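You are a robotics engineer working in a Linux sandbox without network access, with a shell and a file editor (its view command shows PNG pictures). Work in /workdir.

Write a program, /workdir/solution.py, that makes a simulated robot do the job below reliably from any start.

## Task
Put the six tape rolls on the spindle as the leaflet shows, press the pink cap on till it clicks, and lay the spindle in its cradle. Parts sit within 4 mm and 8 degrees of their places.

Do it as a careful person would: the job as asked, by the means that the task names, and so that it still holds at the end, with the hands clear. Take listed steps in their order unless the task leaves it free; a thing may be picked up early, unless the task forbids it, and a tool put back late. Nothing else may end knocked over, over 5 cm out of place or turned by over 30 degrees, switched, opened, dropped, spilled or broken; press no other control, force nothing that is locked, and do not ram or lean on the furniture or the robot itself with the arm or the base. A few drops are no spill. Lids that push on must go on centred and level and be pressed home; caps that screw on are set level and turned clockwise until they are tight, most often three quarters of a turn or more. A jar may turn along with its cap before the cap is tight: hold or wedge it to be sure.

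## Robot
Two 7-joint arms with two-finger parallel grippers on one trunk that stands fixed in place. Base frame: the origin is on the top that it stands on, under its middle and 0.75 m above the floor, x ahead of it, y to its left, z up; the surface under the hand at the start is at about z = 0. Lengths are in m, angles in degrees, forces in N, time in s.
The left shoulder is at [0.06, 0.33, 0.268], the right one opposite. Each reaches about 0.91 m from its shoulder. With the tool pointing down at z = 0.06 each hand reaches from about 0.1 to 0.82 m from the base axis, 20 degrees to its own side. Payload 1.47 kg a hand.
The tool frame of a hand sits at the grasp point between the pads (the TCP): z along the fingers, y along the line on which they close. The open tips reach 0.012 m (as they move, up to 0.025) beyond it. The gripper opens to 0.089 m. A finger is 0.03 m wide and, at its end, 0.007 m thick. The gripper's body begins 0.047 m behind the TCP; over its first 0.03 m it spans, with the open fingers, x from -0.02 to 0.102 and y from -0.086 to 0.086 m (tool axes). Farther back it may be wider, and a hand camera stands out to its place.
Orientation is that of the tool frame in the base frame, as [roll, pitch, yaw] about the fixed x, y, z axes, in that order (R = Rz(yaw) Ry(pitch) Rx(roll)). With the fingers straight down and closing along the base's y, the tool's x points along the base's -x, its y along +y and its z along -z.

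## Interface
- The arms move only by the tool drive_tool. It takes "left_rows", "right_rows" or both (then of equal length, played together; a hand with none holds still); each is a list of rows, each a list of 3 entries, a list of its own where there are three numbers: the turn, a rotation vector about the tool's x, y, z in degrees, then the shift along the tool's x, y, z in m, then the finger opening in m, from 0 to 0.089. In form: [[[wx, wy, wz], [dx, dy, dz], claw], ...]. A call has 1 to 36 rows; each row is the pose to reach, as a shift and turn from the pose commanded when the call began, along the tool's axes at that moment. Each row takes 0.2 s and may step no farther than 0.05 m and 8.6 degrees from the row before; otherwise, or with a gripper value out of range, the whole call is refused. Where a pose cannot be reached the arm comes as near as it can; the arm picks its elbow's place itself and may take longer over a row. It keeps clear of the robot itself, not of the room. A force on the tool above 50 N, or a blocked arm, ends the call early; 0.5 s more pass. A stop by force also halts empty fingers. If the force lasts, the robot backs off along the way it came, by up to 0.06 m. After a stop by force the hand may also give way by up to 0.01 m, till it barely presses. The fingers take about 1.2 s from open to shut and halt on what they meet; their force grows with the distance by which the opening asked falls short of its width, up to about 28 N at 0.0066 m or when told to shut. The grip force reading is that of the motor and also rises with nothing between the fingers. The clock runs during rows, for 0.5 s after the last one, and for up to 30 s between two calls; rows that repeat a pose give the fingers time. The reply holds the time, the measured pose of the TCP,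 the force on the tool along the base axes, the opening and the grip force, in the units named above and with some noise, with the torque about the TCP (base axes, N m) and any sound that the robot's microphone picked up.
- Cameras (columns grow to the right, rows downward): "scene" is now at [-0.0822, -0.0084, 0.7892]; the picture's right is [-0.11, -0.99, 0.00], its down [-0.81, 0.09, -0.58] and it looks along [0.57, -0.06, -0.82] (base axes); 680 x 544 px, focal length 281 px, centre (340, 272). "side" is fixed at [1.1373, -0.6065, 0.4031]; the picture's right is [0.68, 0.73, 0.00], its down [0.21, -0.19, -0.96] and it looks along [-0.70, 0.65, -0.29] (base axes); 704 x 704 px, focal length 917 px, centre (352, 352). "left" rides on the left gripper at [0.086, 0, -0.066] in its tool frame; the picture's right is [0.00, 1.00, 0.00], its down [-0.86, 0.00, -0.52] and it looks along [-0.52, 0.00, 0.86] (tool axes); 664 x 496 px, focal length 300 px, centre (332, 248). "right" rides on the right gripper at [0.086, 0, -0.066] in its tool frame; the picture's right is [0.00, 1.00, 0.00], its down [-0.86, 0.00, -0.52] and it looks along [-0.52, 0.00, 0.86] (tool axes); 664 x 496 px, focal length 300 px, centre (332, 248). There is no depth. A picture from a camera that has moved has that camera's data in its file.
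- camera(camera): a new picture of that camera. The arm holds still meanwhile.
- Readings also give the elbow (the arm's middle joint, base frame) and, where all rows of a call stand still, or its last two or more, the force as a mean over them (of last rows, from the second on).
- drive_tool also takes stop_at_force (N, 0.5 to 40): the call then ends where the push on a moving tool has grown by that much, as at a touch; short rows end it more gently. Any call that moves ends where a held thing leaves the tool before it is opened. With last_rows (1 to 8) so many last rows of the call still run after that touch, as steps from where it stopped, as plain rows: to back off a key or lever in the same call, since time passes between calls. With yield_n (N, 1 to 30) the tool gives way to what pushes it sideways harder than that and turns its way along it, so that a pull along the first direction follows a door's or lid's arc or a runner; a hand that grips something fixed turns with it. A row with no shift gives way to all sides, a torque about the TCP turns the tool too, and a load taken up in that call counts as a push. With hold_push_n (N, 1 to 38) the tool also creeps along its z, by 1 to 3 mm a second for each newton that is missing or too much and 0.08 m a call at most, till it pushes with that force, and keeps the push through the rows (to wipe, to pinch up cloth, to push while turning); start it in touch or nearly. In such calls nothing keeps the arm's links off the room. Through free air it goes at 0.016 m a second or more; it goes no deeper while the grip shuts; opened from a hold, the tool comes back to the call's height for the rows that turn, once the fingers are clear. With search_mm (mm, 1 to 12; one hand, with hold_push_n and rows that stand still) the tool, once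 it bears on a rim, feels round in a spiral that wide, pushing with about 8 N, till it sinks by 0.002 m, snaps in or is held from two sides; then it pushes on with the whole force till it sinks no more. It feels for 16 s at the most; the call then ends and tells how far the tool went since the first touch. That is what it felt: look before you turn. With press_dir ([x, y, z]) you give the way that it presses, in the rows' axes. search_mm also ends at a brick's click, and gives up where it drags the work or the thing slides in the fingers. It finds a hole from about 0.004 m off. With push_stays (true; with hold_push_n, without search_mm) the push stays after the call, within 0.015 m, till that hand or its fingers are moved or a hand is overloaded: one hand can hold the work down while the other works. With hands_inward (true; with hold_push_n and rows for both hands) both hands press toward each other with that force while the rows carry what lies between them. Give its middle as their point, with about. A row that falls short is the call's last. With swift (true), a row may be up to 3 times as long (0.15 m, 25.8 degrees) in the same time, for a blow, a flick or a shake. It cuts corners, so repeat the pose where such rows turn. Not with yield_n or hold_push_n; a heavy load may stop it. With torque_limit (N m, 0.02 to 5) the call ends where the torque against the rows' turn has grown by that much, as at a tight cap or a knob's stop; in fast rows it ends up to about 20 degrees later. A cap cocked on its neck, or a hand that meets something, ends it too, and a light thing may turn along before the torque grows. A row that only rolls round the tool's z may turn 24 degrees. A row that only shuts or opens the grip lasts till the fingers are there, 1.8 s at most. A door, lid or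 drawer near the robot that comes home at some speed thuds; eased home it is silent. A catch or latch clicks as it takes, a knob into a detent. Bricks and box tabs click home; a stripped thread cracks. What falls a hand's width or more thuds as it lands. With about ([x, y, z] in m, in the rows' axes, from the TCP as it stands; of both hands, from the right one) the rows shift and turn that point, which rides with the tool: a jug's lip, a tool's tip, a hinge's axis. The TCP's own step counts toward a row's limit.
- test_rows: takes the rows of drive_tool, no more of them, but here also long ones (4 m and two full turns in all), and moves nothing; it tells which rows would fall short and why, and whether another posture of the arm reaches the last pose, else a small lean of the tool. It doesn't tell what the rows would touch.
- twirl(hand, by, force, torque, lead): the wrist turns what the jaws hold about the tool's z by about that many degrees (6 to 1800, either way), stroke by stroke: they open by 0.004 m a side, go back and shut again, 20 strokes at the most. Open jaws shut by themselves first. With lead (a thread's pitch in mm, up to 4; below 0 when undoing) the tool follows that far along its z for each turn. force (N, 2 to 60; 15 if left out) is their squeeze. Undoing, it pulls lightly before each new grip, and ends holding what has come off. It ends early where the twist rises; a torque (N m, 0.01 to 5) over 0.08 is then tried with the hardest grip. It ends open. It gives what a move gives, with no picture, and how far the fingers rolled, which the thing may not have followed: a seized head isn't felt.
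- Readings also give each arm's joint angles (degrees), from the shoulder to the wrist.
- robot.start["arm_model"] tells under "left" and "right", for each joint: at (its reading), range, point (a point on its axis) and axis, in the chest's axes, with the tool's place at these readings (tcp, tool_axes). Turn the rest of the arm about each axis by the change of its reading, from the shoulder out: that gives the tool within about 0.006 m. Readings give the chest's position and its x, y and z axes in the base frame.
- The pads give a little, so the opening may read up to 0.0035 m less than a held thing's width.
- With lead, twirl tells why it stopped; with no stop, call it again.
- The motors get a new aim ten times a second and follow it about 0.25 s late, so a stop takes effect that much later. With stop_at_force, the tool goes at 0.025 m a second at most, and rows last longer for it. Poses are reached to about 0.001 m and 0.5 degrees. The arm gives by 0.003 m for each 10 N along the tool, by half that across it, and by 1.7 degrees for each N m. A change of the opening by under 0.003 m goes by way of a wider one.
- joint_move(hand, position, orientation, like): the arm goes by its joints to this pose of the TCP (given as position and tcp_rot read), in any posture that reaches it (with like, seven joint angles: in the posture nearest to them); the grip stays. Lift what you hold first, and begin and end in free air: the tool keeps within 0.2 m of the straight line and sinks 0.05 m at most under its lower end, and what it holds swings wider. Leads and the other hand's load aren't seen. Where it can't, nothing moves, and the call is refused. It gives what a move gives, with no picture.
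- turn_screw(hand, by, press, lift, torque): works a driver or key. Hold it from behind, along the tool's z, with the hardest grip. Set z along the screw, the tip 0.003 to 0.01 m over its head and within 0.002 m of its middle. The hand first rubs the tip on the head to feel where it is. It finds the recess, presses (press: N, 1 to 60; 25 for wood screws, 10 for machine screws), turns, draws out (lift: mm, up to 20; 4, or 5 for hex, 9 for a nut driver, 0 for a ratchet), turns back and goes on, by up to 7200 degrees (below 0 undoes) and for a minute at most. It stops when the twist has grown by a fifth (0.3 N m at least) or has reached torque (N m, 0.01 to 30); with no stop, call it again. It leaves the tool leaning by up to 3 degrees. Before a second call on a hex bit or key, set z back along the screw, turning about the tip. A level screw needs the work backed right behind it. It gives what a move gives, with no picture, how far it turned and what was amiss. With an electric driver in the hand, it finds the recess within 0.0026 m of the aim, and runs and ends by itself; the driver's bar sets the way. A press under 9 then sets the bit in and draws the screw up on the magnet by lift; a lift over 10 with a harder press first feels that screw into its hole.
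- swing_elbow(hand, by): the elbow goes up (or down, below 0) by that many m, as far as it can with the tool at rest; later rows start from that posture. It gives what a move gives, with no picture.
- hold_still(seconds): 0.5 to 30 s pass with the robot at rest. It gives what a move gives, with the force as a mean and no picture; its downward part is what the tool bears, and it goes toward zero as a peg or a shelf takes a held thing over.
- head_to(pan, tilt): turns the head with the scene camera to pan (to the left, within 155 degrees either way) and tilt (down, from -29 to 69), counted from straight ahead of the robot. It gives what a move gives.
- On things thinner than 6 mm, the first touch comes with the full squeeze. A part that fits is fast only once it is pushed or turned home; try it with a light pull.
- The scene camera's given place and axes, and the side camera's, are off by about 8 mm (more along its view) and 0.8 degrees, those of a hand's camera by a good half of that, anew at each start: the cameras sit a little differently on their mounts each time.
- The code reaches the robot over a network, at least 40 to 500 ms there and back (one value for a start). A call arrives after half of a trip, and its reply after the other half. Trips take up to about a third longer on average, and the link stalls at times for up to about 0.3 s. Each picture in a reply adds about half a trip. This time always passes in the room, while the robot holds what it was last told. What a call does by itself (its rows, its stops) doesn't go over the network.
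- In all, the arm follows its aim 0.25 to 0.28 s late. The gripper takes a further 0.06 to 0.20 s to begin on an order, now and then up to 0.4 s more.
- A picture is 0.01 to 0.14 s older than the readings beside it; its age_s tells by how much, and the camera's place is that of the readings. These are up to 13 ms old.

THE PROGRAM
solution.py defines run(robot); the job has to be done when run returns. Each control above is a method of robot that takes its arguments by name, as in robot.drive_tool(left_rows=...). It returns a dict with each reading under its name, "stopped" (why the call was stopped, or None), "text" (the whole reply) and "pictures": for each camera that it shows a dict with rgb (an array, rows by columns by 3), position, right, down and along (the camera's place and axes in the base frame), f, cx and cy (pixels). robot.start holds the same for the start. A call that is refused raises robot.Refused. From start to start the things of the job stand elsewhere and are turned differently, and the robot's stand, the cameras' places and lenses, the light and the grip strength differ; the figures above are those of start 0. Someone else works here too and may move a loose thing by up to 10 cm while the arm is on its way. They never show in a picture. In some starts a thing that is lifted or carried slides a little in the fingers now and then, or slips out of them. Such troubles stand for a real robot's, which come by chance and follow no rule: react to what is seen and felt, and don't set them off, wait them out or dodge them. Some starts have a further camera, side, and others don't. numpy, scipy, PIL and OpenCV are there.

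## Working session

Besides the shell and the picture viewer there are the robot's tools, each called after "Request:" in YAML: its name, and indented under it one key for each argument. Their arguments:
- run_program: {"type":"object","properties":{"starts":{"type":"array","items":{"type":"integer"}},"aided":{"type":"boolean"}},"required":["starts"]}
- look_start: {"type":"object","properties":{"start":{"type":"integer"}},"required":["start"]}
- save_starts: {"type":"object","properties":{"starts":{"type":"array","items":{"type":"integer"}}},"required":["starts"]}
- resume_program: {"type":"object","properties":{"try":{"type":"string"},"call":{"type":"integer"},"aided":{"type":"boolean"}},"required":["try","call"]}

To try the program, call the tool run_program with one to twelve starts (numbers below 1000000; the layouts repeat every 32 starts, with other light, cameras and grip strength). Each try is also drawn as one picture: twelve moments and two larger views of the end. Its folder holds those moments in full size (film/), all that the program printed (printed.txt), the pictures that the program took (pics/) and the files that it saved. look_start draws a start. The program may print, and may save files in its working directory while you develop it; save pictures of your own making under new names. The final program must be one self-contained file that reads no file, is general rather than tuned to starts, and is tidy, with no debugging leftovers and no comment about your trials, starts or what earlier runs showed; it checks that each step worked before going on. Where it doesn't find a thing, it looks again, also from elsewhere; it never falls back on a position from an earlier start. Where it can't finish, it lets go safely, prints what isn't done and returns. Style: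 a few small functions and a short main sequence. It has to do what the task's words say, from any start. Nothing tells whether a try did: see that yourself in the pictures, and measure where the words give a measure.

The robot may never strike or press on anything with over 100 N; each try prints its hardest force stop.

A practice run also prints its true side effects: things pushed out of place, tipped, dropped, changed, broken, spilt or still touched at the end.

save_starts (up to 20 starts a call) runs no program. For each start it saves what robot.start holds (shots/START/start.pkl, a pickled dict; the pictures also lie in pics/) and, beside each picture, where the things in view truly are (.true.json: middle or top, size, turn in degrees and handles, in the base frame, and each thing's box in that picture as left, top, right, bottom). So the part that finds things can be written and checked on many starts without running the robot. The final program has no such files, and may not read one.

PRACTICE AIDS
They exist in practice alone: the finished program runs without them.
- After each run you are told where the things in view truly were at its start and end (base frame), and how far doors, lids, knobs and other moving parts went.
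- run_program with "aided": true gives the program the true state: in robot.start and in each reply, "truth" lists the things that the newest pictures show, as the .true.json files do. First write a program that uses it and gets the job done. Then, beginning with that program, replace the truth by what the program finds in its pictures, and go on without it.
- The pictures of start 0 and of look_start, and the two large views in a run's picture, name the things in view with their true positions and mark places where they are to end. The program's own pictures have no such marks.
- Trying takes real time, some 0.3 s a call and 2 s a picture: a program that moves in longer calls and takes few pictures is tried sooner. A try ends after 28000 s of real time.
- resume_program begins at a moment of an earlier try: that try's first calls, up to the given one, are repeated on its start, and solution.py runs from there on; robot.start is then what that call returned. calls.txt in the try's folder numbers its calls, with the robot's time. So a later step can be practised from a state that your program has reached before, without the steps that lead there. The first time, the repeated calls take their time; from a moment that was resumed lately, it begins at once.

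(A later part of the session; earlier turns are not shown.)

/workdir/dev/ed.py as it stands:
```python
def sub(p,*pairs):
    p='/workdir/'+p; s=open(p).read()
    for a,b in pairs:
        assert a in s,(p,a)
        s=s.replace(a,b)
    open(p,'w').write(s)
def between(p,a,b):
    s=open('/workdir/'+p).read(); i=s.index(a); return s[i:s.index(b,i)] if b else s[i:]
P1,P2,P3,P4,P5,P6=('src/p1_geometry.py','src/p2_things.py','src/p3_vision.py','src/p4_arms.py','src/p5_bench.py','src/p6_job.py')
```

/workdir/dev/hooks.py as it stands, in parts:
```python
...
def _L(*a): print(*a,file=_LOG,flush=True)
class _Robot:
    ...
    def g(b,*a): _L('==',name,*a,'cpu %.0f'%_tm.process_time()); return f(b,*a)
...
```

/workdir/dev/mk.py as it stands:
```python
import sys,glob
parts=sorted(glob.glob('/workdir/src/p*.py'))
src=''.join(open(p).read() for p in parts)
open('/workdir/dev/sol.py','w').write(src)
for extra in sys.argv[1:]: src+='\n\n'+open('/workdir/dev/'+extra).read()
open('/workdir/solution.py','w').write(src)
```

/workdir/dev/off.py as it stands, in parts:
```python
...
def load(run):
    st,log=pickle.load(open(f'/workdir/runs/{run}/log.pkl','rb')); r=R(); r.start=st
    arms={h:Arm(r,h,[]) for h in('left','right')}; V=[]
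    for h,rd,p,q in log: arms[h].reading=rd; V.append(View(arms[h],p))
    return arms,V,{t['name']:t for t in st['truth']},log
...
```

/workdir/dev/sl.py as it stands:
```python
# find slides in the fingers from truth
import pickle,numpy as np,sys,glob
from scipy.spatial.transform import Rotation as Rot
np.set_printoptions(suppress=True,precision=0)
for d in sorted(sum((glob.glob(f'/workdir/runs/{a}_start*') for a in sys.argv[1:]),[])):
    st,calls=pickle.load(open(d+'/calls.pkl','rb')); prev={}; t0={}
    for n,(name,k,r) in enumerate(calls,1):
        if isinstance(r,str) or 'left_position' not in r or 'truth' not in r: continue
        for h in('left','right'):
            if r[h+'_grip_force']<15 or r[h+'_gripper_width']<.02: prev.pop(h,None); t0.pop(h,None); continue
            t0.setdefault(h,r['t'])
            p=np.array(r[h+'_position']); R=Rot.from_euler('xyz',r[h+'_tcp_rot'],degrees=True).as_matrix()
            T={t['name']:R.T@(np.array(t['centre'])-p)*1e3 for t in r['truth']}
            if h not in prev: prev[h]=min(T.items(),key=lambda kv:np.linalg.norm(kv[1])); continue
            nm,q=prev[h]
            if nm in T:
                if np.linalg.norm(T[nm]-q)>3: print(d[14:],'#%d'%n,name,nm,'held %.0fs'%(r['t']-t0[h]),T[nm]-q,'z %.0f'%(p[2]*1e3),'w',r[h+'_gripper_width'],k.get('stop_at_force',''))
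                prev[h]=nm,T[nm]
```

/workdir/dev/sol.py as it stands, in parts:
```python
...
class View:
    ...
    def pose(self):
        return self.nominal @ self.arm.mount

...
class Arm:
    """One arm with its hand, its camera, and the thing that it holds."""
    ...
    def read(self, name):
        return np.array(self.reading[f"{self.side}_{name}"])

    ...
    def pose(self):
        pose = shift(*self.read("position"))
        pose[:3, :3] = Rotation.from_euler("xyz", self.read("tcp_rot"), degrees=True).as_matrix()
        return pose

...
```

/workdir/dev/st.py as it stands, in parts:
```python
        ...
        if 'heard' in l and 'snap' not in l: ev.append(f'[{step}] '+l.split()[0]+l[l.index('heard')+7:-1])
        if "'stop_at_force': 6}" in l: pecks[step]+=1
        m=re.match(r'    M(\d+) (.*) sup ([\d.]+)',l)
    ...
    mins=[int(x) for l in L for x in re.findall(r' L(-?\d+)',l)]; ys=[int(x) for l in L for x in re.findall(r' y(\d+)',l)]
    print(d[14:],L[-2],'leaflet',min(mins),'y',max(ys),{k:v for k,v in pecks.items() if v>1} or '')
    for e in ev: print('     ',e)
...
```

Request:
run_program:
  starts: [12]
  aided: true

```text
start 12: the program ran to its end; ended at 601 s after 318 calls; force stops 0; side effects: none; picture: runs/016_start12/film.png
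truly, at the start (base frame, m): wooden cradle middle [0.516, -0.04, 0.036], turned 90.0 degrees; tape spindle middle [0.481, -0.187, 0.075], turned 46.0 degrees; red tape roll middle [0.609, 0.134, 0.008], turned 15.0 degrees; orange tape roll middle [0.63, 0.058, 0.008], turned 120.0 degrees; yellow tape roll middle [0.595, -0.029, 0.012], turned -91.0 degrees; green tape roll middle [0.593, -0.235, 0.013], turned 101.0 degrees; blue tape roll middle [0.328, -0.25, 0.016], turned -89.0 degrees; purple tape roll middle [0.629, -0.105, 0.008], turned -135.0 degrees; end cap middle [0.315, 0.027, 0.011], turned -100.0 degrees; rack leaflet middle [0.175, 0.033, 0.133], turned 91.0 degrees; tape board middle [0.45, -0.04, 0.012], turned 90.0 degrees
truly, at the end (base frame, m): wooden cradle middle [0.516, -0.04, 0.036], turned 90.0 degrees; tape spindle middle [0.516, -0.04, 0.052], turned 180.0 degrees; red tape roll middle [0.516, -0.001, 0.051], turned 0.0 degrees; orange tape roll middle [0.516, -0.018, 0.051], turned 180.0 degrees; yellow tape roll middle [0.516, -0.033, 0.051], turned 0.0 degrees; green tape roll middle [0.516, -0.048, 0.051], turned 180.0 degrees; blue tape roll middle [0.516, -0.063, 0.051], turned 0.0 degrees; purple tape roll middle [0.516, -0.078, 0.051], turned 0.0 degrees; end cap middle [0.515, -0.09, 0.052], turned 180.0 degrees; tape board middle [0.45, -0.04, 0.012], turned 90.0 degrees
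```

```bash
cd /workdir/dev; python3 st.py 016; python3 sl.py 016; sed -n '/== stand_spindle/,/== thread orange/p;/== press_cap/,$p' ../runs/016_start12/dev.log | cut -c1-175
```

```text
016_start12 END cpu 160 leaflet 24 y 528 {'stand_spindle': 3, 'thread red': 3, 'thread orange': 3, 'thread yellow': 3, 'thread green': 3, 'thread blue': 3, 'thread purple': 3, 'press_cap': 6, 'lay_down': 3}
cradle1 3 median 0.7 lowest [0.64, 0.7, 0.73]
cradleN 1 median 0.86 lowest [0.86]
leafletN 1 median 0.57 lowest [0.57]
loaded spindle1 8 median 0.73 lowest [0.54, 0.66, 0.66, 0.67, 0.73, 0.74, 0.74, 0.8]
pink cap1 7 median 0.84 lowest [0.78, 0.8, 0.82, 0.84, 0.87, 0.88, 0.89]
pink capN 1 median 0.91 lowest [0.91]
roll1 42 median 0.84 lowest [0.72, 0.73, 0.74, 0.75, 0.77, 0.77, 0.77, 0.78]
rollN 6 median 0.91 lowest [0.83, 0.89, 0.9, 0.91, 0.91, 0.93]
socket1 1 median 0.81 lowest [0.81]
spindle1 29 median 0.76 lowest [0.5, 0.66, 0.66, 0.68, 0.69, 0.7, 0.71, 0.72]
spindleN 1 median 0.76 lowest [0.76]
016_start12 #100 drive_tool red tape roll held 24s [-0. -1. -6.] z 108 w 0.044 5
016_start12 #179 joint_move green tape roll held 8s [ 2.  0. -3.] z 200 w 0.0443 
== stand_spindle cpu 37
  #49 95.9 r joint  [ 481.5 -188.3  184.1] w88.9 F [-0.7 -0.2 -0.2] q [ 25  -2  -6 127   0  55  -9] dq6 y448 L75  
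    M1 spindle sup 0.79 col 0.99 moved [-0.1  0.  -0.1] [ 0.1 -0.1  0. ] err [0.  0.5 0.1] tilt 0.1/0
  #52 99.7 r drive  [ 481.8 -185.7  169.6] w44.4 F [ 0.5 -0.7 -0.5] q [ 25   0  -6 128   0  53  -9]  y445 L75  
    M1 spindle sup 0.79 col 0.99 moved [ 0.1 -0.2 -0.2] [-0.  0. -0.] err [-0.1  0.7 -0.1] tilt 0.1/0
  #55 103.8 r drive {'stop_at_force': 5} [ 481.  -185.2  138.3] w44.4 F [ 0.   0.1 -0.6] q [ 25   2  -6 130   0  48  -9]  y439 L74  
    M1 spindle sup 0.76 col 0.99 moved [0.1 0.2 0.1] [-0.1 -0.  -0. ] err [-0.2  0.5  0. ] tilt 0.1/0
  #58 108.0 r drive {'stop_at_force': 5} [ 480.6 -187.3  108.6] w44.4 F [-1.1  0.5  1.1] q [ 25   5  -6 132   1  43 -10]  y433 L74  
  #59 109.6 r drive  [ 480.8 -186.9  108.9] w28.6 F [-0.5 -0.3  0.9] q [ 25   5  -6 132   1  43 -10]  y433 L74  
  #60 111.6 r drive {'stop_at_force': 15} [ 480.9 -187.5  128.9] w28.6 F [ 0.2  0.2 -1. ] q [ 24   3  -6 131   0  46 -10]  y438 L74  
  #61 114.0 r drive  [ 480.  -188.1  194.1] w28.6 F [ 0.  -0.2 -0.7] q [ 24  -3  -6 126   0  57  -9]  y450 L73  
  #62 116.0 r joint  [390.5 -39.6 194.9] w28.6 F [ 0.4 -0.6 -0.5] q [ 35  -4   6 126   0  57 -19] dq6 y421 L88  
    M1 spindle sup 0.75 col 0.95 moved [ 0.6  0.  -0.1] [-0.1  0.3  0. ] err [ 0.5  1.1 -0. ] tilt 0.5/0
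    M1 socket sup 0.81 col 0.96 moved [ 0.1  0.  -0. ] [0. 0. 0.]
  #65 121.9 r drive {'stop_at_force': 6} [389.3 -41.2 133.2] w28.6 F [1.4 0.1 0.7] q [ 35   1   6 132   0  46 -19]  y407 L88  
    M1 spindle sup 0.79 col 0.93 moved [-0.  -0.2  0.2] [ 0. -0.  0.] err [-0.2  0.5  0.2] tilt 0.2/1
  #68 125.6 r drive {'stop_at_force': 6} [388.7 -39.9 127.6] w28.6 F [-0.6  0.3  0. ] q [ 35   2   7 133   0  45 -18]  y405 L88  
  #69 128.2 r drive {'stop_at_force': 6} [389.5 -40.3 118. ] w28.6 F [ 0.6  0.7 -0.4] q [ 35   3   7 133  -1  43 -18]  y401 L88  
  #70 129.8 r drive {'stop_at_force': 5} [389.5 -40.4 111. ] w28.6 F [ 0.5 -0.3 -1.3] q [ 35   4   7 134  -1  42 -18]  y399 L88  
    M1 spindle sup 0.71 col 0.95 moved [ 0.2  0.3 -0. ] [-0. -0.  0.] err [-0.1  0.9  0.4] tilt 0.3/1
  #73 133.0 r drive  [389.5 -40.3 111.1] w44.5 F [-0.6 -0.2  1. ] q [ 35   4   7 134  -1  42 -18]  y399 L88  
  #74 134.8 r drive  [388.3 -40.4 171.1] w44.5 F [ 0.5 -0.4 -0.1] q [ 34  -2   7 130   0  52 -19]  y417 L88  
    M1 spindle sup 0.81 col 0.99 moved [ 0.3  0.  -0.6] [-0.1  0.1  0. ] err [ 0.3  0.7 -0.4] tilt 0.1/0
== thread red cpu 49
  #77 144.2 r drive  [388.3 -40.6 196.9] w44.5 F [-0.8  0.5  0.3] q [ 34  -4   7 127   0  56 -19]  y423 L87  
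  #78 146.1 r joint  [509.2  57.8 220. ] w44.5 F [ 0.2 -0.9  0.2] q [ 37  21   5  93  -4  62 -78] dq2 y349 L88  
  #79 148.1 r joint  [598.4 134.3 199.5] w44.5 F [-1.1 -0.4  0.1] q [  42   45    1   59   -9   67 -137] dq2 y326 L63  
    M1 red roll sup 0.91 col 0.71 moved [-0.1 -0.1 -0. ] [0.  0.3 0. ] err [-0.6  1.1 -0.1] tilt 0.0/0
  #82 152.3 r drive  [598.7 134.   88.1] w60.5 F [-0.6 -0.4 -0.2] q [  42   50    1   68  -11   53 -134]  y325 L54  
    M1 red roll sup 0.89 col 0.66 moved [-0.  -0.2  0. ] [-0.2 -0.1 -0. ] err [-0.4  1.1 -0.1] tilt 0.2/0
  #85 156.3 r drive {'stop_at_force': 5} [604.3 134.6  56.9] w60.5 F [ 0.8  0.4 -0.3] q [  42   54    1   67  -11   50 -134]  y325 L45  
    M1 red roll sup 0.82 col 0.66 moved [ 0.  -0.1  0.2] [ 0.  0. -0.] err [-0.3  1.2  0. ] tilt 0.1/0
  #88 160.3 r drive {'stop_at_force': 5} [611.  135.4  28.7] w60.5 F [-0.1  1.   0. ] q [  41   58    1   64  -12   49 -134]  y325 L34  
  #89 161.9 r drive  [610.9 135.5  28.8] w44.5 F [ 0.2 -0.1 -1. ] q [  41   58    1   64  -12   49 -134]  y325 L34  
  #90 163.9 r drive {'stop_at_force': 15} [610.5 135.   49.2] w44.5 F [0.6 0.1 0.1] q [  41   56    2   64  -12   51 -134]  y325 L39  
  #91 167.4 r drive  [610.4 135.5 201.8] w44.5 F [-0.7 -0.2  0.4] q [  41   49    4   52  -11   70 -137]  y324 L55  
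  #92 169.8 r joint  [392.9 -39.3 201.1] w44.5 F [-0.2 -0.1  0.2] q [  42   -9    3  134  -10   47 -129] dq4 y437 L98  
    M1 red roll sup 0.82 col 0.54 moved [ 0.2 -1.1  0.3] [-0.3 -0.2  0. ] err [0.3 0.6 0.6] tilt 0.5/0
    M1 spindle sup 0.86 col 0.97 moved [0.3 0.3 0. ] [ 0.1 -0.1  0. ] err [ 0.6  1.  -0.4] tilt 0.0/0
  #95 174.9 r drive {'stop_at_force': 6} [392.4 -40.6 159. ] w44.5 F [-0.4 -0.1 -0.1] q [  41   -6    3  138  -13   40 -127]  y425 L97  
    M1 red roll sup 0.82 col 0.55 moved [ 0.3 -0.  -0.2] [ 0.3  0.  -0. ] err [-0.1  0.4  0.7] tilt 0.2/0
    M1 spindle sup 0.80 col 0.88 moved [-0.1 -0.1  0. ] [-0.   0.2  0. ] err [ 0.6  1.  -0.4] tilt 0.2/0
  #98 178.2 r drive {'stop_at_force': 6} [394.2 -40.7 155.4] w44.5 F [ 0.4 -0.4  0.7] q [  41   -5    3  138  -12   39 -127]  y423 L97  
  #99 180.8 r drive {'stop_at_force': 6} [394.  -40.4 145.9] w44.5 F [-0.4 -0.5 -0.8] q [  41   -4    3  138  -13   38 -127]  y419 L97  
  #100 185.4 r drive {'stop_at_force': 5} [393.1 -40.5 108.3] w44.0 F [-0.5  1.  -0.6] q [  40    1    3  140  -16   31 -124]  y405 L96  
    M1 red roll sup 0.72 col 0.86 moved [-0.5  0.1  3. ] [ 0.6 -1.6 -0. ] err [ 0.9  1.3 -1.1] tilt 2.0/0
    M1 spindle sup 0.79 col 0.93 moved [0.  0.1 0. ] [ 0.  -0.2  0. ] err [ 0.6  1.1 -0.3] tilt 0.0/0
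  #103 191.4 r drive  [393.2 -40.5 108.4] w60.4 F [ 0.2 -0.1 -0.2] q [  40    1    3  140  -16   31 -124]  y405 L96  
  #104 193.2 r drive  [380.5 -40.1 167.8] w60.4 F [-0.3  0.2 -1.2] q [  41   -8    4  139  -12   42 -127]  y431 L97  
    M1 red roll sup 0.84 col 0.90 moved [-0.3 -0.4  0.1] [ 0.1 -0.4 -0. ] err [ 0.3  0.7 -0.8] tilt 0.4/0
== thread orange cpu 63
== press_cap cpu 125
  #252 478.9 r joint  [297.7  27.4 195.1] w60.9 F [-1.   0.   0.5] q [ 58  -8   1 132  -8  52  64] dq2 y419 L120  
    M1 pink cap sup 0.88 col 0.99 moved [ 0.1  0.1 -0. ] [ 0.1 -0.1  0. ] err [0.3 0.5 0. ] tilt 19.3/19
  #255 482.8 r drive  [297.5  27.2  92.9] w57.9 F [ 0.2  0.  -0.5] q [ 57   3   2 140 -11  34  68]  y376 L70  
    M1 pink cap sup 0.87 col 0.98 moved [ 0.1 -0.2  0.1] [0.1 0.2 0. ] err [0.4 0.3 0.1] tilt 19.2/19
  #258 486.7 r drive {'stop_at_force': 5} [301.9  26.8  63.6] w57.9 F [-0.2  0.6 -0.4] q [ 56   7   1 140 -13  29  69]  y362 L60  
    M1 pink cap sup 0.89 col 0.98 moved [0.1 0.  0.1] [ 0.  -0.1 -0. ] err [0.4 0.4 0.3] tilt 19.2/19
  #261 490.7 r drive {'stop_at_force': 5} [305.5  27.3  32.7] w57.9 F [ 0.  -0.9  1. ] q [ 60  13  -3 140 -14  24  70]  y345 L50  
  #262 492.8 r drive  [305.5  27.4  32.9] w41.3 F [ 0.4 -0.8 -0.2] q [ 60  13  -3 140 -14  24  70]  y345 L50  
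  #263 494.6 r drive {'stop_at_force': 15} [306.1  28.3  52.6] w41.3 F [0.  0.1 0.4] q [ 60  10  -2 140 -13  27  68]  y354 L58  
  #264 498.0 r drive  [305.9  29.2 204.9] w41.3 F [-0.2  0.3  0.1] q [ 58  -8   0 130  -8  54  63]  y418 L121  
  #265 499.3 r joint  [389.7 -38.  200.2] w40.9 F [0.  0.4 0.1] q [ 35  -4   1 127  14  57  89] dq0 y431 L88  
    M1 pink cap sup 0.82 col 0.98 moved [0.1 0.2 1. ] [ 0.  -2.2 -0. ] err [ 0.8 -0.6  1.9] tilt 2.2/2
    M1 spindle sup 0.69 col 0.94 moved [-0.2 -0.1  0. ] [-0.1  0.1  0. ] err [ 0.1  0.6 -0.1] tilt 0.1/0
  #268 503.4 r drive {'stop_at_force': 6} [389.6 -38.2 179.9] w40.9 F [ 0.  -1.  -0.1] q [ 35  -3   1 130  18  54  85]  y428 L88  
    M1 pink cap sup 0.78 col 0.98 moved [0.3 0.2 0.3] [ 0.  -0.2 -0. ] err [ 0.5 -0.5  1.5] tilt 0.2/1
    M1 spindle sup 0.68 col 0.93 moved [-0.1  0.4 -0.1] [-0.3 -0.2 -0. ] err [-0.1  1.  -0.2] tilt 0.3/0
  #271 506.5 r drive {'stop_at_force': 6} [388.8 -37.6 173.9] w40.9 F [-0.1  0.9 -0.8] q [ 35  -2   1 130  18  52  85]  y427 L88  
  #272 508.4 r drive {'stop_at_force': 6} [388.9 -36.9 172.2] w40.9 F [-0.2 -0.8 -0.1] q [ 35  -2   1 130  18  52  85]  y426 L88 stopped in row 6 (right hand): touch 
  #273 509.6 r drive {'stop_at_force': 6} [388.3 -37.2 179.7] w40.4 F [-0.3 -0.5  0.9] q [ 35  -3   1 129  17  54  86]  y428 L88  
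    M1 pink cap sup 0.84 col 0.98 moved [-0.1 -0.   0.1] [ 0.1 -0.   0. ] err [ 0.3 -0.7  1.3] tilt 0.6/0
    M1 spindle sup 0.66 col 0.93 moved [-0.  -0.2 -0. ] [ 0.2  0.1 -0. ] err [-0.1  0.8 -0.2] tilt 0.1/0
  #276 512.7 r drive {'stop_at_force': 6} [387.9 -39.3 174. ] w40.4 F [0.8 0.1 1. ] q [ 35  -3   1 130  18  53  85]  y428 L88  
  #277 515.3 r drive {'stop_at_force': 6} [388.9 -38.3 163.8] w40.4 F [ 1.2 -0.7 -0.8] q [ 35  -2   1 131  18  51  84]  y424 L88  
  #278 516.9 r drive {'stop_at_force': 5} [389.2 -38.3 157.5] w40.4 F [ 0.1  0.5 -0.3] q [ 35  -1   1 131  18  50  84]  y422 L88  
    M1 pink cap sup 0.80 col 0.96 moved [ 0.2 -0.1 -0.1] [ 0.  -0.1  0. ] err [ 0.3 -0.9  2.1] tilt 0.3/1
    M1 spindle sup 0.50 col 0.31 moved [-0.   0.2  0. ] [0.1 0.1 0. ] err [-0.2  1.  -0.2] tilt 0.2/0
  #281 523.6 r drive {'stop_at_force': 10} [388.9 -38.8 151.3] w40.4 F [-0.6 -1.2 -1.2] q [ 35  -1   1 132  18  49  84]  y421 L88 stopped in row 15 (right hand): touch {'heard
  #282 525.0 r drive  [388.9 -38.6 151.8] w58.0 F [ 0.3 -0.6 -1. ] q [ 34   0   1 132  19  50  84]  y420 L88  
  #283 526.8 r drive  [397.9 -50.2 211. ] w58.0 F [ 1.3  0.2 -0.1] q [ 33  -5   0 126  17  60  85]  y437 L85  
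    M1 loaded spindle sup 0.80 col 0.95 moved [-0.7  0.1  0.3] [0.  0.5 0. ] err [-0.8  0.8  0.5] tilt 0.5/0
== lay_down cpu 138
  #286 533.2 r joint  [ 439.8 -370.2  299.6] w58.0 F [0.4 0.4 0.7] q [ 14 -20 -18 124  -6  75   0] dq1 y493 L61  
  #287 536.2 l joint  [425.  180.5 228.2] w88.8 F [-0.1  0.4  0.5] q [ 25   0 -21 120  31  84 -70] dq2 y460 L40  
  #288 538.4 l joint  [423.3  18.6 201.2] w88.8 F [-0.9  0.  -0.4] q [  33   20  -22  116   69   93 -140] dq0 y399 L51  
    M1 loaded spindle sup 0.66 col 0.93 moved [ 0.4  1.1 -1.1] [ 2.8 -1.6  0. ] err [-1.2 -0.3  0.4] tilt 3.5/0
  #291 543.1 l drive  [422.9  18.4  97.7] w60.8 F [ 0.  -0.8 -0.4] q [  30   36  -19  114   74   93 -152]  y369 L38  
    M1 loaded spindle sup 0.73 col 0.91 moved [-0.9 -1.3 -0.8] [-1.5  1.1  0. ] err [-0.2  0.9 -0.4] tilt 1.6/0
  #294 549.7 l drive {'stop_at_force': 5} [409.3  -5.9  88.9] w60.8 F [0.  0.  0.6] q [  33   35  -18  116   76   89 -152]  y360 L42  
    M1 loaded spindle sup 0.74 col 0.90 moved [ 0.1 -1.  -0.3] [-0.9  0.5  0. ] err [-0.3  1.9 -0.7] tilt 0.6/0
  #297 554.1 l drive {'stop_at_force': 5} [395.6 -29.2  80.5] w60.8 F [ 0.4 -0.9  0.2] q [  36   34  -16  117   78   85 -152]  y350 L45  
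  #298 556.2 l drive  [395.5 -29.1  80.6] w45.0 F [-0.1 -0.5  0.7] q [  36   34  -16  117   78   85 -152]  y350 L45  
  #299 558.2 l drive {'stop_at_force': 15} [395.3 -29.6 101. ] w45.0 F [ 0.3  0.9 -0.6] q [  36   31  -16  118   77   85 -150]  y357 L49  
  #300 560.6 l drive  [394.9 -29.6 164.9] w45.0 F [-0.7  0.3 -0.9] q [  36   22  -17  120   74   86 -142]  y380 L54  
  #301 562.4 l joint  [398.  -15.3 105.5] w45.0 F [ 0.6  0.4 -1.6] q [ 39  31  -6  98  29  82 -91] dq2 y334 L52  
  #302 564.3 l joint  [516.4 -43.9 127.4] w45.0 F [ 0.1 -0.2 -1.3] q [ 44  40   0  75 -14  79 -41] dq1 y328 L49  
    M1 loaded spindle sup 0.67 col 0.86 moved [ 1.6  0.5 -1.8] [-0.5 -0.  -0. ] err [-0.9  0.4  0.9] tilt 89.5/90
    M1 cradle sup 0.64 col 0.85 moved [0.1 0.1 0.1] [-0.1 -0.1 -0.1] err [-0.1  0.6 -0.2] tilt 0.2/0
  #305 569.8 l drive {'stop_at_force': 6} [515.6 -44.7 103.8] w45.0 F [ 0.5  0.2 -1.8] q [ 44  42   0  77 -14  76 -40]  y328 L48  
    M1 loaded spindle sup 0.66 col 0.86 moved [ 0.1 -0.3  0.3] [ 0.4  0.7 -0. ] err [0.3 1.1 0.6] tilt 90.2/91
    M1 cradle sup 0.73 col 0.93 moved [0.  0.1 0.1] [0.  0.1 0. ] err [-0.3  0.6 -0.1] tilt 0.3/0
  #308 574.0 l drive {'stop_at_force': 6} [515.5 -44.6  99.9] w45.0 F [-0.6  0.5 -0.7] q [ 44  41   0  78 -14  74 -40]  y328 L48  
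  #309 576.6 l drive {'stop_at_force': 6} [515.3 -44.1  89.1] w45.0 F [ 1.1  0.3 -1.5] q [ 44  42   0  79 -14  73 -40]  y328 L47  
  #310 580.2 l drive {'stop_at_force': 5} [515.6 -44.7  64. ] w45.0 F [-0.2 -0.5  0.3] q [ 44  44   0  79 -15  70 -39]  y328 L45  
    M1 loaded spindle sup 0.54 col 0.85 moved [-0.  -0.  -0.8] [ 0.1 -0.6  0. ] err [-0.7  1.9 -0.6] tilt 89.2/90
    M1 cradle sup 0.70 col 0.96 moved [ 0.2 -0.   0. ] [-0.  -0.1 -0.2] err [-0.3  0.8 -0.1] tilt 0.3/0
  #313 592.4 l drive  [515.6 -44.5  63.1] w61.0 F [-0.3  0.1 -0.4] q [ 44  44   0  80 -15  70 -39]  y328 L45  
  #314 594.2 l drive  [514.8 -63.3 119.5] w61.0 F [-0.1 -1.1 -0.4] q [ 45  43   1  71 -14  79 -40]  y329 L47  
    M1 loaded spindle sup 0.74 col 0.92 moved [-0.   0.4 -0.3] [-0.1  0.  -0. ] err [-0.6  0.6 -0.1] tilt 90.3/90
  #317 597.8 l drive  [515.6 -63.3 129.4] w61.0 F [ 0.7 -0.6 -0.3] q [ 45  43   1  71 -14  81 -40]  y329 L47  
  #318 600.6 l joint  [440.8 370.1 299.7] w61.0 F [ 0.3 -0.7  0. ] q [ 13 -20 -16 124  -6  75  -1] dq1 y491 L24  
END cpu 160
```

```bash
cd /workdir/dev; python3 - <<'E'
from ed import *
sub('dev/st.py',("""if "'stop_at_force': 6}" in l: pecks[step]+=1""","""if "'stop_at_force': 6}" in l: pecks[step]+=1/3"""),("{k:v for k,v in pecks.items() if v>1}","{k:round(v) for k,v in pecks.items() if v>1.1}"))
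E
grep -c ok pl2.txt; grep -v "^ " pl2.txt | awk '{print $2,$NF}' | sort | uniq -c; grep FAIL pl2.txt | cut -c1-220
```

```text
110
      1 cradle FAIL
     29 cradle ok
      3 edge FAIL
     27 edge ok
      2 leaflet FAIL
     28 leaflet ok
      4 socket FAIL
     26 socket ok
   FAIL purple [0.297 0.08  0.007] tilt 0 gap 0.002 {'red roll': 0.077, 'pink cap': 0.043, 'spindle': 0.076, 'socket': 0.077, 'leaflet': 0.026} cradle [ 0.54  -0.146  0.005] socket [0.39 0.06]
2 leaflet purple gap 0.002 FAIL
   FAIL pink [0.307 0.075 0.012] tilt 0 gap 0.002 {'red roll': 0.065, 'orange roll': 0.071, 'yellow roll': 0.079, 'spindle': 0.065, 'socket': 0.066, 'leaflet': 0.023} cradle [0.486 0.155 0.005] socket [0.39 0.06]
18 leaflet pink gap 0.002 FAIL
   FAIL pink [ 0.343 -0.063  0.012] tilt 0 gap 0.014 {'red roll': 0.036, 'orange roll': 0.046, 'yellow roll': 0.058, 'green roll': 0.071, 'spindle': 0.034, 'socket': 0.035, 'leaflet': 0.063} cradle [0.621 0.268 0.005] so
32 socket pink gap 0.014 FAIL
   FAIL red [0.607 0.402 0.022] tilt 90 gap 0.038 {'cradle': 0.053} cradle [0.567 0.327 0.005] socket [0.39 0.06]
35 edge red gap 0.038 FAIL
   FAIL purple [ 0.321 -0.11   0.03 ] tilt 90 gap 0.021 {'leaflet': 0.045} cradle [ 0.353 -0.316  0.005] socket [0.39 0.01]
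59 edge purple gap 0.021 FAIL
   FAIL green [0.343 0.047 0.015] tilt 0 gap 0.005 {'red roll': 0.031, 'orange roll': 0.041, 'yellow roll': 0.053, 'purple roll': 0.052, 'spindle': 0.029, 'socket': 0.031, 'leaflet': 0.057} cradle [ 0.529 -0.184  0.005] 
68 socket green gap 0.005 FAIL
   FAIL blue [ 0.34  -0.017  0.03 ] tilt 90 gap 0.008 {'red roll': 0.034, 'orange roll': 0.038, 'yellow roll': 0.046, 'green roll': 0.057, 'purple roll': 0.025, 'spindle': 0.036, 'socket': 0.039, 'leaflet': 0.062} cradle
87 edge blue gap 0.008 FAIL
   FAIL purple [0.306 0.03  0.015] tilt 0 gap 0.003 {'red roll': 0.066, 'orange roll': 0.071, 'yellow roll': 0.079, 'pink cap': 0.053, 'spindle': 0.066, 'socket': 0.068, 'leaflet': 0.026} cradle [ 0.526 -0.259  0.005] so
96 socket purple gap 0.003 FAIL
   FAIL purple [ 0.351 -0.117  0.015] tilt 0 gap 0.004 {'red roll': 0.03, 'orange roll': 0.04, 'yellow roll': 0.052, 'green roll': 0.066, 'spindle': 0.028, 'socket': 0.029, 'leaflet': 0.071} cradle [0.497 0.102 0.005] so
100 socket purple gap 0.004 FAIL
   FAIL yellow [ 0.615 -0.1    0.007] tilt 0 gap 0.005 {'cradle': 0.028} cradle [ 0.63  -0.042  0.005] socket [ 0.39 -0.04]
113 cradle yellow gap 0.005 FAIL
```

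```bash
cd /workdir/dev; cat > inject.py <<'E'
ATTEMPTS=12
_swing=Arm.swing_to; _TODO={'spindle','orange roll','blue roll','pink cap','loaded spindle'}
def _sw(s,joints):
    if s.load and s.load.name in _TODO:
        _TODO.discard(s.load.name); g=np.random.default_rng(int(abs(s.read('joint angles')).sum()*10)); q=s.read('joint angles'); f=g.uniform(0,1)
        _swing(s,q+(joints-q)*f); _L('INJECT drop',s.load.name,s.pose[:3,3]*1e3)
        for c in(s.load.width+.006,0): r=s.robot.drive_tool(**{s.side+'_rows':[[[0,0,0],[0,0,0],c]]*2}); s.sounds+=re.findall('snap|pop',str(r.get('heard')))
    return _swing(s,joints)
Arm.swing_to=_sw
E
python3 mk.py hooks.py inject.py
```

```text
(no output)
```

Request:
run_program:
  starts: [34,39,41,50]
  aided: true

```text
start 34: the program ran to its end; ended at 1627 s after 839 calls; force stops 0; side effects: none; picture: runs/017_start34/film.png
truly, at the start (base frame, m): wooden cradle middle [0.544, -0.057, 0.036], turned -77.0 degrees; tape spindle middle [0.586, -0.285, 0.067], turned 133.0 degrees; red tape roll middle [0.324, 0.012, 0.016], turned 36.0 degrees; orange tape roll middle [0.456, -0.033, 0.016], turned -18.0 degrees; yellow tape roll middle [0.565, 0.251, 0.008], turned 3.0 degrees; green tape roll middle [0.413, -0.134, 0.016], turned -120.0 degrees; blue tape roll middle [0.401, 0.116, 0.016], turned 49.0 degrees; purple tape roll middle [0.37, 0.246, 0.008], turned 88.0 degrees; end cap middle [0.519, 0.083, 0.012], turned 146.0 degrees; rack leaflet middle [0.175, -0.04, 0.133], turned 90.0 degrees; tape board middle [0.45, -0.04, 0.012], turned 90.0 degrees
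truly, at the end (base frame, m): wooden cradle middle [0.544, -0.057, 0.036], turned -77.0 degrees; tape spindle middle [0.293, -0.096, 0.022], turned 8.0 degrees; red tape roll middle [0.288, -0.058, 0.023], turned -171.0 degrees; orange tape roll middle [0.289, -0.073, 0.023], turned -171.0 degrees; yellow tape roll middle [0.291, -0.088, 0.022], turned -171.0 degrees; green tape roll middle [0.294, -0.103, 0.023], turned 10.0 degrees; blue tape roll middle [0.297, -0.118, 0.023], turned -170.0 degrees; purple tape roll middle [0.298, -0.133, 0.023], turned -170.0 degrees; end cap middle [0.3, -0.145, 0.022], turned -172.0 degrees; tape board middle [0.45, -0.04, 0.012], turned 90.0 degrees
Setback: the spindle is not in the fingers.
Setback: the orange roll is not in the fingers.
Setback: the blue roll is not in the fingers.
Setback: the pink cap is not in the fingers.
Setback: the spindle is not where it should be.
Setback: the loaded spindle is not in the fingers.
Setback: no hand can get at the loaded spindle.
Setback: no hand can get at the loaded spindle.
Setback: no hand can get at the loaded spindle.
Setback: no hand can get at the loaded spindle.
Setback: no hand can get at the loaded spindle.
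Setback: no hand can get at the loaded spindle.
Not done: the spindle is not in its cradle. Not fitted: nothing.

start 39: the program ran to its end; ended at 1184 s after 640 calls; force stops 0; side effects: none; picture: runs/017_start39/film.png
truly, at the start (base frame, m): wooden cradle middle [0.459, 0.079, 0.036], turned 178.0 degrees; tape spindle middle [0.591, -0.02, 0.067], turned -13.0 degrees; red tape roll middle [0.427, 0.255, 0.008], turned 92.0 degrees; orange tape roll middle [0.613, -0.137, 0.008], turned 155.0 degrees; yellow tape roll middle [0.412, -0.123, 0.016], turned 131.0 degrees; green tape roll middle [0.417, -0.271, 0.016], turned -51.0 degrees; blue tape roll middle [0.501, -0.169, 0.016], turned 42.0 degrees; purple tape roll middle [0.349, 0.177, 0.016], turned -155.0 degrees; end cap middle [0.448, 0.166, 0.012], turned -72.0 degrees; tape board middle [0.45, -0.04, 0.012], turned 90.0 degrees; rack leaflet middle [0.186, -0.039, 0.133], turned 92.0 degrees
truly, at the end (base frame, m): wooden cradle middle [0.459, 0.079, 0.036], turned 178.0 degrees; tape spindle middle [0.458, 0.079, 0.052], turned 87.0 degrees; red tape roll middle [0.42, 0.081, 0.051], turned 87.0 degrees; orange tape roll middle [0.435, 0.08, 0.051], turned -93.0 degrees; yellow tape roll middle [0.451, 0.08, 0.051], turned -92.0 degrees; green tape roll middle [0.466, 0.079, 0.051], turned 87.0 degrees; blue tape roll middle [0.481, 0.078, 0.051], turned 87.0 degrees; purple tape roll middle [0.496, 0.078, 0.051], turned -93.0 degrees; end cap middle [0.508, 0.077, 0.052], turned -93.0 degrees; tape board middle [0.45, -0.04, 0.012], turned 90.0 degrees
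Setback: the spindle is not in the fingers.
Setback: the orange roll is not in the fingers.
Setback: the blue roll is not in the fingers.
Setback: the pink cap is not in the fingers.
Setback: the loaded spindle is not in the fingers.

start 41: the program ran to its end; ended at 1196 s after 626 calls; force stops 0; side effects: none; picture: runs/017_start41/film.png
truly, at the start (base frame, m): wooden cradle middle [0.48, -0.011, 0.036], turned -84.0 degrees; tape spindle middle [0.553, 0.174, 0.075], turned -155.0 degrees; red tape roll middle [0.593, 0.058, 0.013], turned -161.0 degrees; orange tape roll middle [0.596, -0.028, 0.012], turned -70.0 degrees; yellow tape roll middle [0.367, 0.178, 0.016], turned 176.0 degrees; green tape roll middle [0.317, -0.209, 0.015], turned 28.0 degrees; blue tape roll middle [0.434, -0.16, 0.016], turned -154.0 degrees; purple tape roll middle [0.573, 0.252, 0.008], turned 97.0 degrees; end cap middle [0.315, -0.039, 0.01], turned 46.0 degrees; tape board middle [0.45, -0.04, 0.012], turned 90.0 degrees; rack leaflet middle [0.175, -0.04, 0.133], turned 90.0 degrees
truly, at the end (base frame, m): wooden cradle middle [0.48, -0.01, 0.036], turned -83.0 degrees; tape spindle middle [0.48, -0.01, 0.052], turned 7.0 degrees; red tape roll middle [0.475, 0.028, 0.051], turned 7.0 degrees; orange tape roll middle [0.477, 0.014, 0.051], turned 7.0 degrees; yellow tape roll middle [0.478, -0.002, 0.051], turned -174.0 degrees; green tape roll middle [0.48, -0.017, 0.051], turned 7.0 degrees; blue tape roll middle [0.482, -0.032, 0.051], turned 6.0 degrees; purple tape roll middle [0.484, -0.047, 0.051], turned -173.0 degrees; end cap middle [0.486, -0.06, 0.052], turned -173.0 degrees; tape board middle [0.45, -0.04, 0.012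], turned 90.0 degrees
Setback: the spindle is not in the fingers.
Setback: the orange roll is not in the fingers.
Setback: the blue roll is not in the fingers.
Setback: the pink cap is not in the fingers.
Setback: the loaded spindle is not in the fingers.

start 50: the program ran to its end; ended at 1372 s after 749 calls; force stops 0; side effects: none; picture: runs/017_start50/film.png
truly, at the start (base frame, m): wooden cradle middle [0.492, -0.132, 0.036], turned 156.0 degrees; tape spindle middle [0.367, 0.1, 0.075], turned 124.0 degrees; red tape roll middle [0.567, -0.018, 0.016], turned 29.0 degrees; orange tape roll middle [0.314, -0.147, 0.014], turned 110.0 degrees; yellow tape roll middle [0.569, 0.091, 0.016], turned 54.0 degrees; green tape roll middle [0.473, -0.264, 0.016], turned -16.0 degrees; blue tape roll middle [0.443, 0.071, 0.016], turned 162.0 degrees; purple tape roll middle [0.399, 0.198, 0.016], turned 159.0 degrees; end cap middle [0.311, -0.055, 0.01], turned -10.0 degrees; tape board middle [0.45, -0.04, 0.012], turned 90.0 degrees; rack leaflet middle [0.175, -0.04, 0.133], turned 90.0 degrees
truly, at the end (base frame, m): wooden cradle middle [0.492, -0.132, 0.036], turned 156.0 degrees; tape spindle middle [0.491, -0.132, 0.052], turned -114.0 degrees; red tape roll middle [0.526, -0.148, 0.051], turned 66.0 degrees; orange tape roll middle [0.512, -0.142, 0.051], turned -114.0 degrees; yellow tape roll middle [0.498, -0.135, 0.051], turned 67.0 degrees; green tape roll middle [0.484, -0.129, 0.051], turned 67.0 degrees; blue tape roll middle [0.471, -0.123, 0.051], turned -114.0 degrees; purple tape roll middle [0.457, -0.117, 0.051], turned -113.0 degrees; end cap middle [0.445, -0.112, 0.052], turned 66.0 degrees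; tape board middle [0.45, -0.04, 0.012], turned 90.0 degrees
Setback: the spindle is not in the fingers.
Setback: the orange roll is not in the fingers.
Setback: no hand can get at the orange roll.
Setback: no hand can get at the orange roll.
Setback: no hand can get at the orange roll.
Setback: the blue roll is not in the fingers.
Setback: the pink cap is not in the fingers.
Setback: the loaded spindle is not in the fingers.
```

```bash
cd /workdir/dev; python3 st.py 017 | cut -c1-150; grep -B4 "spindle is not where" ../runs/017_start34/dev.log | cut -c1-180; grep "INJECT\|M6 orange" ../runs/017_start50/dev.log | cut -c1-150 | head -12; python3 - <<'E'
import pickle,numpy as np
np.set_printoptions(suppress=True,precision=3,linewidth=200)
for s in(34,39,41,50):
  M=pickle.load(open(f'/workdir/runs/017_start{s}/meas.pkl','rb')); last={}
  for m in M:
    if len(m[1])>1 and m[7] and m[6]>.45 and (m[0] not in last or np.linalg.norm(last[m[0]]-m[7]['centre'])>.002):
        if m[0] in last or m[0]=='loaded spindle': print(s,m[0],m[7]['centre'],m[7]['tilt'],'%.2f'%m[6])
        last[m[0]]=np.array(m[7]['centre'])
E
grep -h INJECT ../runs/017_*/dev.log
```

```text
017_start34 END cpu 423 leaflet 26 y 570 {'press_cap': 2}
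      [stand_spindle] #63 'thud'
      [stand_spindle] TROUBLE the spindle is not in the fingers
      [thread orange] #183 'thud'
      [thread orange] TROUBLE the orange roll is not in the fingers
      [thread blue] #333 'thud'
      [thread blue] TROUBLE the blue roll is not in the fingers
      [press_cap] #451 'thud'
      [press_cap] TROUBLE the pink cap is not in the fingers
      [press_cap] TROUBLE the spindle is not where it should be
      [lay_down] TROUBLE the loaded spindle is not in the fingers
      [lay_down] TROUBLE no hand can get at the loaded spindle
      [lay_down] TROUBLE no hand can get at the loaded spindle
      [lay_down] TROUBLE no hand can get at the loaded spindle
      [lay_down] TROUBLE no hand can get at the loaded spindle
      [lay_down] TROUBLE no hand can get at the loaded spindle
      [lay_down] TROUBLE no hand can get at the loaded spindle
017_start39 END cpu 421 leaflet 42 y 532 {'press_cap': 4}
      [stand_spindle] #63 'thud'
      [stand_spindle] TROUBLE the spindle is not in the fingers
      [thread orange] #186 'thud'
      [thread orange] TROUBLE the orange roll is not in the fingers
      [thread blue] TROUBLE the blue roll is not in the fingers
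      [press_cap] #452 'thud'
      [press_cap] TROUBLE the pink cap is not in the fingers
      [lay_down] TROUBLE the loaded spindle is not in the fingers
017_start41 END cpu 440 leaflet 8 y 549 
      [stand_spindle] TROUBLE the spindle is not in the fingers
      [thread orange] TROUBLE the orange roll is not in the fingers
      [thread blue] #336 'thud'
      [thread blue] TROUBLE the blue roll is not in the fingers
      [press_cap] #456 'thud'
      [press_cap] TROUBLE the pink cap is not in the fingers
      [lay_down] #551 'thud'
      [lay_down] TROUBLE the loaded spindle is not in the fingers
017_start50 END cpu 465 leaflet 28 y 579 
      [stand_spindle] TROUBLE the spindle is not in the fingers
      [thread orange] TROUBLE the orange roll is not in the fingers
      [thread orange] TROUBLE no hand can get at the orange roll
      [thread orange] TROUBLE no hand can get at the orange roll
      [thread orange] TROUBLE no hand can get at the orange roll
      [thread blue] #462 'thud'
      [thread blue] TROUBLE the blue roll is not in the fingers
      [press_cap] #580 'thud'
      [press_cap] TROUBLE the pink cap is not in the fingers
      [lay_down] #673 'thud'
      [lay_down] TROUBLE the loaded spindle is not in the fingers
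cradle1 9 median 0.64 lowest [0.53, 0.57, 0.62, 0.62, 0.64, 0.65, 0.66, 0.68]
cradleN 33 median 0.81 lowest [0.73, 0.75, 0.76, 0.77, 0.77, 0.78, 0.78, 0.78]
leafletN 33 median 0.47 lowest [0.43, 0.44, 0.44, 0.45, 0.45, 0.45, 0.45, 0.46]
loaded spindle1 37 median 0.63 lowest [0.48, 0.48, 0.5, 0.51, 0.51, 0.52, 0.54, 0.55]
loaded spindleN 16 median 0.61 lowest [0.44, 0.54, 0.54, 0.54, 0.59, 0.59, 0.6, 0.6]
pink cap1 42 median 0.84 lowest [0.71, 0.71, 0.72, 0.74, 0.75, 0.75, 0.75, 0.76]
pink capN 31 median 0.88 lowest [0.01, 0.01, 0.02, 0.02, 0.02, 0.02, 0.03, 0.03]
roll1 192 median 0.83 lowest [0.6, 0.65, 0.65, 0.65, 0.65, 0.66, 0.66, 0.68]
rollN 147 median 0.82 lowest [0.0, 0.0, 0.0, 0.0, 0.0, 0.0, 0.0, 0.0]
socket1 5 median 0.76 lowest [0.46, 0.74, 0.76, 0.77, 0.84]
spindle1 126 median 0.71 lowest [0.18, 0.45, 0.49, 0.51, 0.58, 0.59, 0.6, 0.6]
spindleN 32 median 0.67 lowest [0.1, 0.19, 0.22, 0.24, 0.27, 0.3, 0.3, 0.31]
  #519 1071.6 r drive {'stop_at_force': 6} [388.3 -37.8 163.8] w40.7 F [0.  0.9 0.2] q [ 36  -1   6 129   0  52 -93]  y413 L59  
  #520 1073.4 r drive {'stop_at_force': 5} [388.6 -38.  155.8] w40.7 F [-0.6  0.5 -0.6] q [ 36   0   6 130   0  51 -93]  y410 L59  
    M1 pink cap sup 0.71 col 0.97 moved [0.9 0.1 1. ] [ 0.  -0.6  0. ] err [0.3 0.2 0.5] tilt 0.5/180
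    M1 spindle sup 0.18 col 0.10 moved [ 0.1 -0.2  0. ] [-0.1  0.1 -0. ] err [ 1.   0.2 -0.3] tilt 0.2/1
TROUBLE the spindle is not where it should be
    M6 orange roll sup 0.85 col 0.63 moved [ 1.5 -0.2 -2.1] [  0.1 -16.7   0.8] err [-0.5 -1.2 -0.1] tilt 16.7/17
INJECT drop spindle [384.8  18.1 197.6]
    M6 orange roll sup 0.82 col 0.63 moved [-0.1 -0.1  0. ] [-0.3 -0.6  0. ] err [-0.6 -1.2 -0.1] tilt 17.2/17
INJECT drop orange roll [352.2 -72.4 203.2]
    M6 orange roll sup 0.23 col 0.11 moved [  0.1   0.8 -14.8] [ 0.8  0.  -4.9] err [34.5 30.5 22.3] tilt 0.7/0
    M6 orange roll sup 0.03 col 0.03 moved [-0.6 -0.3 -1.3] [-0.4  0.9  0.1] err [33.9 29.5 44.8] tilt 1.1/0
    M6 orange roll sup 0.03 col 0.04 moved [ 0.   0.  -1.2] [ 2.4 -1.2 -0. ] err [34.5 29.9 54. ] tilt 2.5/0
    M6 orange roll sup 0.03 col 0.03 moved [ 0.6  0.5 -1.4] [-0.2 -1.1 -0.1] err [35.1 30.4 62.8] tilt 1.1/0
    M6 orange roll sup 0.10 col 0.13 moved [  2.5  -6.2 -15.8] [6.  6.  1.7] err [37.  23.7 57.3] tilt 8.4/0
    M6 orange roll sup 0.03 col 0.04 moved [ 0.1 -0.1 -2.4] [ 2.1 -3.3 -0. ] err [34.6 29.9 79.7] tilt 3.7/0
    M6 orange roll sup 0.02 col 0.04 moved [-0.5  0.2 -1.1] [-0.9  3.5  0. ] err [34.  30.2 90. ] tilt 3.7/0
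    M6 orange roll sup 0.02 col 0.03 moved [-0.2 -0.2 -0.8] [ 2.3 -0.8  0. ] err [34.3 29.8 99.3] tilt 2.2/0
34 spindle [0.465, -0.095, 0.075] 0 0.69
34 spindle [0.389, -0.04, 0.077] 0 0.68
34 orange roll [0.447, -0.027, 0.016] 180 0.86
34 blue roll [0.401, 0.013, 0.016] 0 0.87
34 pink cap [0.459, 0.022, 0.012] 180 0.87
34 loaded spindle [0.293, -0.096, 0.022] 90 0.73
39 spindle [0.515, -0.016, 0.075] 0 0.77
39 spindle [0.39, -0.04, 0.077] 0 0.68
39 orange roll [0.564, -0.101, 0.016] 0 0.88
39 blue roll [0.394, -0.043, 0.122] 28 0.87
39 pink cap [0.439, 0.036, 0.019] 22 0.87
39 loaded spindle [0.407, -0.132, 0.03] 90 0.61
41 spindle [0.377, 0.019, 0.026] 94 0.71
41 spindle [0.39, -0.04, 0.077] 0 0.61
41 orange roll [0.455, -0.027, 0.028] 180 0.81
41 blue roll [0.422, -0.115, 0.016] 0 0.83
41 pink cap [0.344, -0.05, 0.012] 180 0.88
41 loaded spindle [0.359, -0.113, 0.03] 90 0.59
50 spindle [0.386, 0.018, 0.075] 0 0.78
50 spindle [0.391, -0.04, 0.077] 0 0.67
50 orange roll [0.356, -0.071, 0.016] 0 0.87
50 blue roll [0.446, 0.071, 0.016] 0 0.91
50 loaded spindle [0.375, -0.102, 0.03] 90 0.82
INJECT drop spindle [466.  -95.3 197.2]
INJECT drop orange roll [405.7 -36.8 202.5]
INJECT drop blue roll [400.9  13.3 201.1]
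INJECT drop pink cap [401.5 -30.7 199.2]
INJECT drop loaded spindle [404.3 -23.3 177.6]
INJECT drop spindle [515.3 -15.1 206. ]
INJECT drop orange roll [ 564.7 -100.4  203.6]
INJECT drop blue roll [397.4 -45.1 197.5]
INJECT drop pink cap [402.9 -14.8 200.3]
INJECT drop loaded spindle [380.9 -55.7 141.6]
INJECT drop spindle [451.4  17.3 193.7]
INJECT drop orange roll [411.2 -34.3 208.7]
INJECT drop blue roll [ 421.6 -113.5  199.2]
INJECT drop pink cap [343.3 -40.3 201. ]
INJECT drop loaded spindle [404.6 -19.2 145.3]
INJECT drop spindle [384.8  18.1 197.6]
INJECT drop orange roll [352.2 -72.4 203.2]
INJECT drop blue roll [443.6  72.4 197.4]
INJECT drop pink cap [314.1 -54.9 203.2]
INJECT drop loaded spindle [ 384.9 -119.5  135. ]
```

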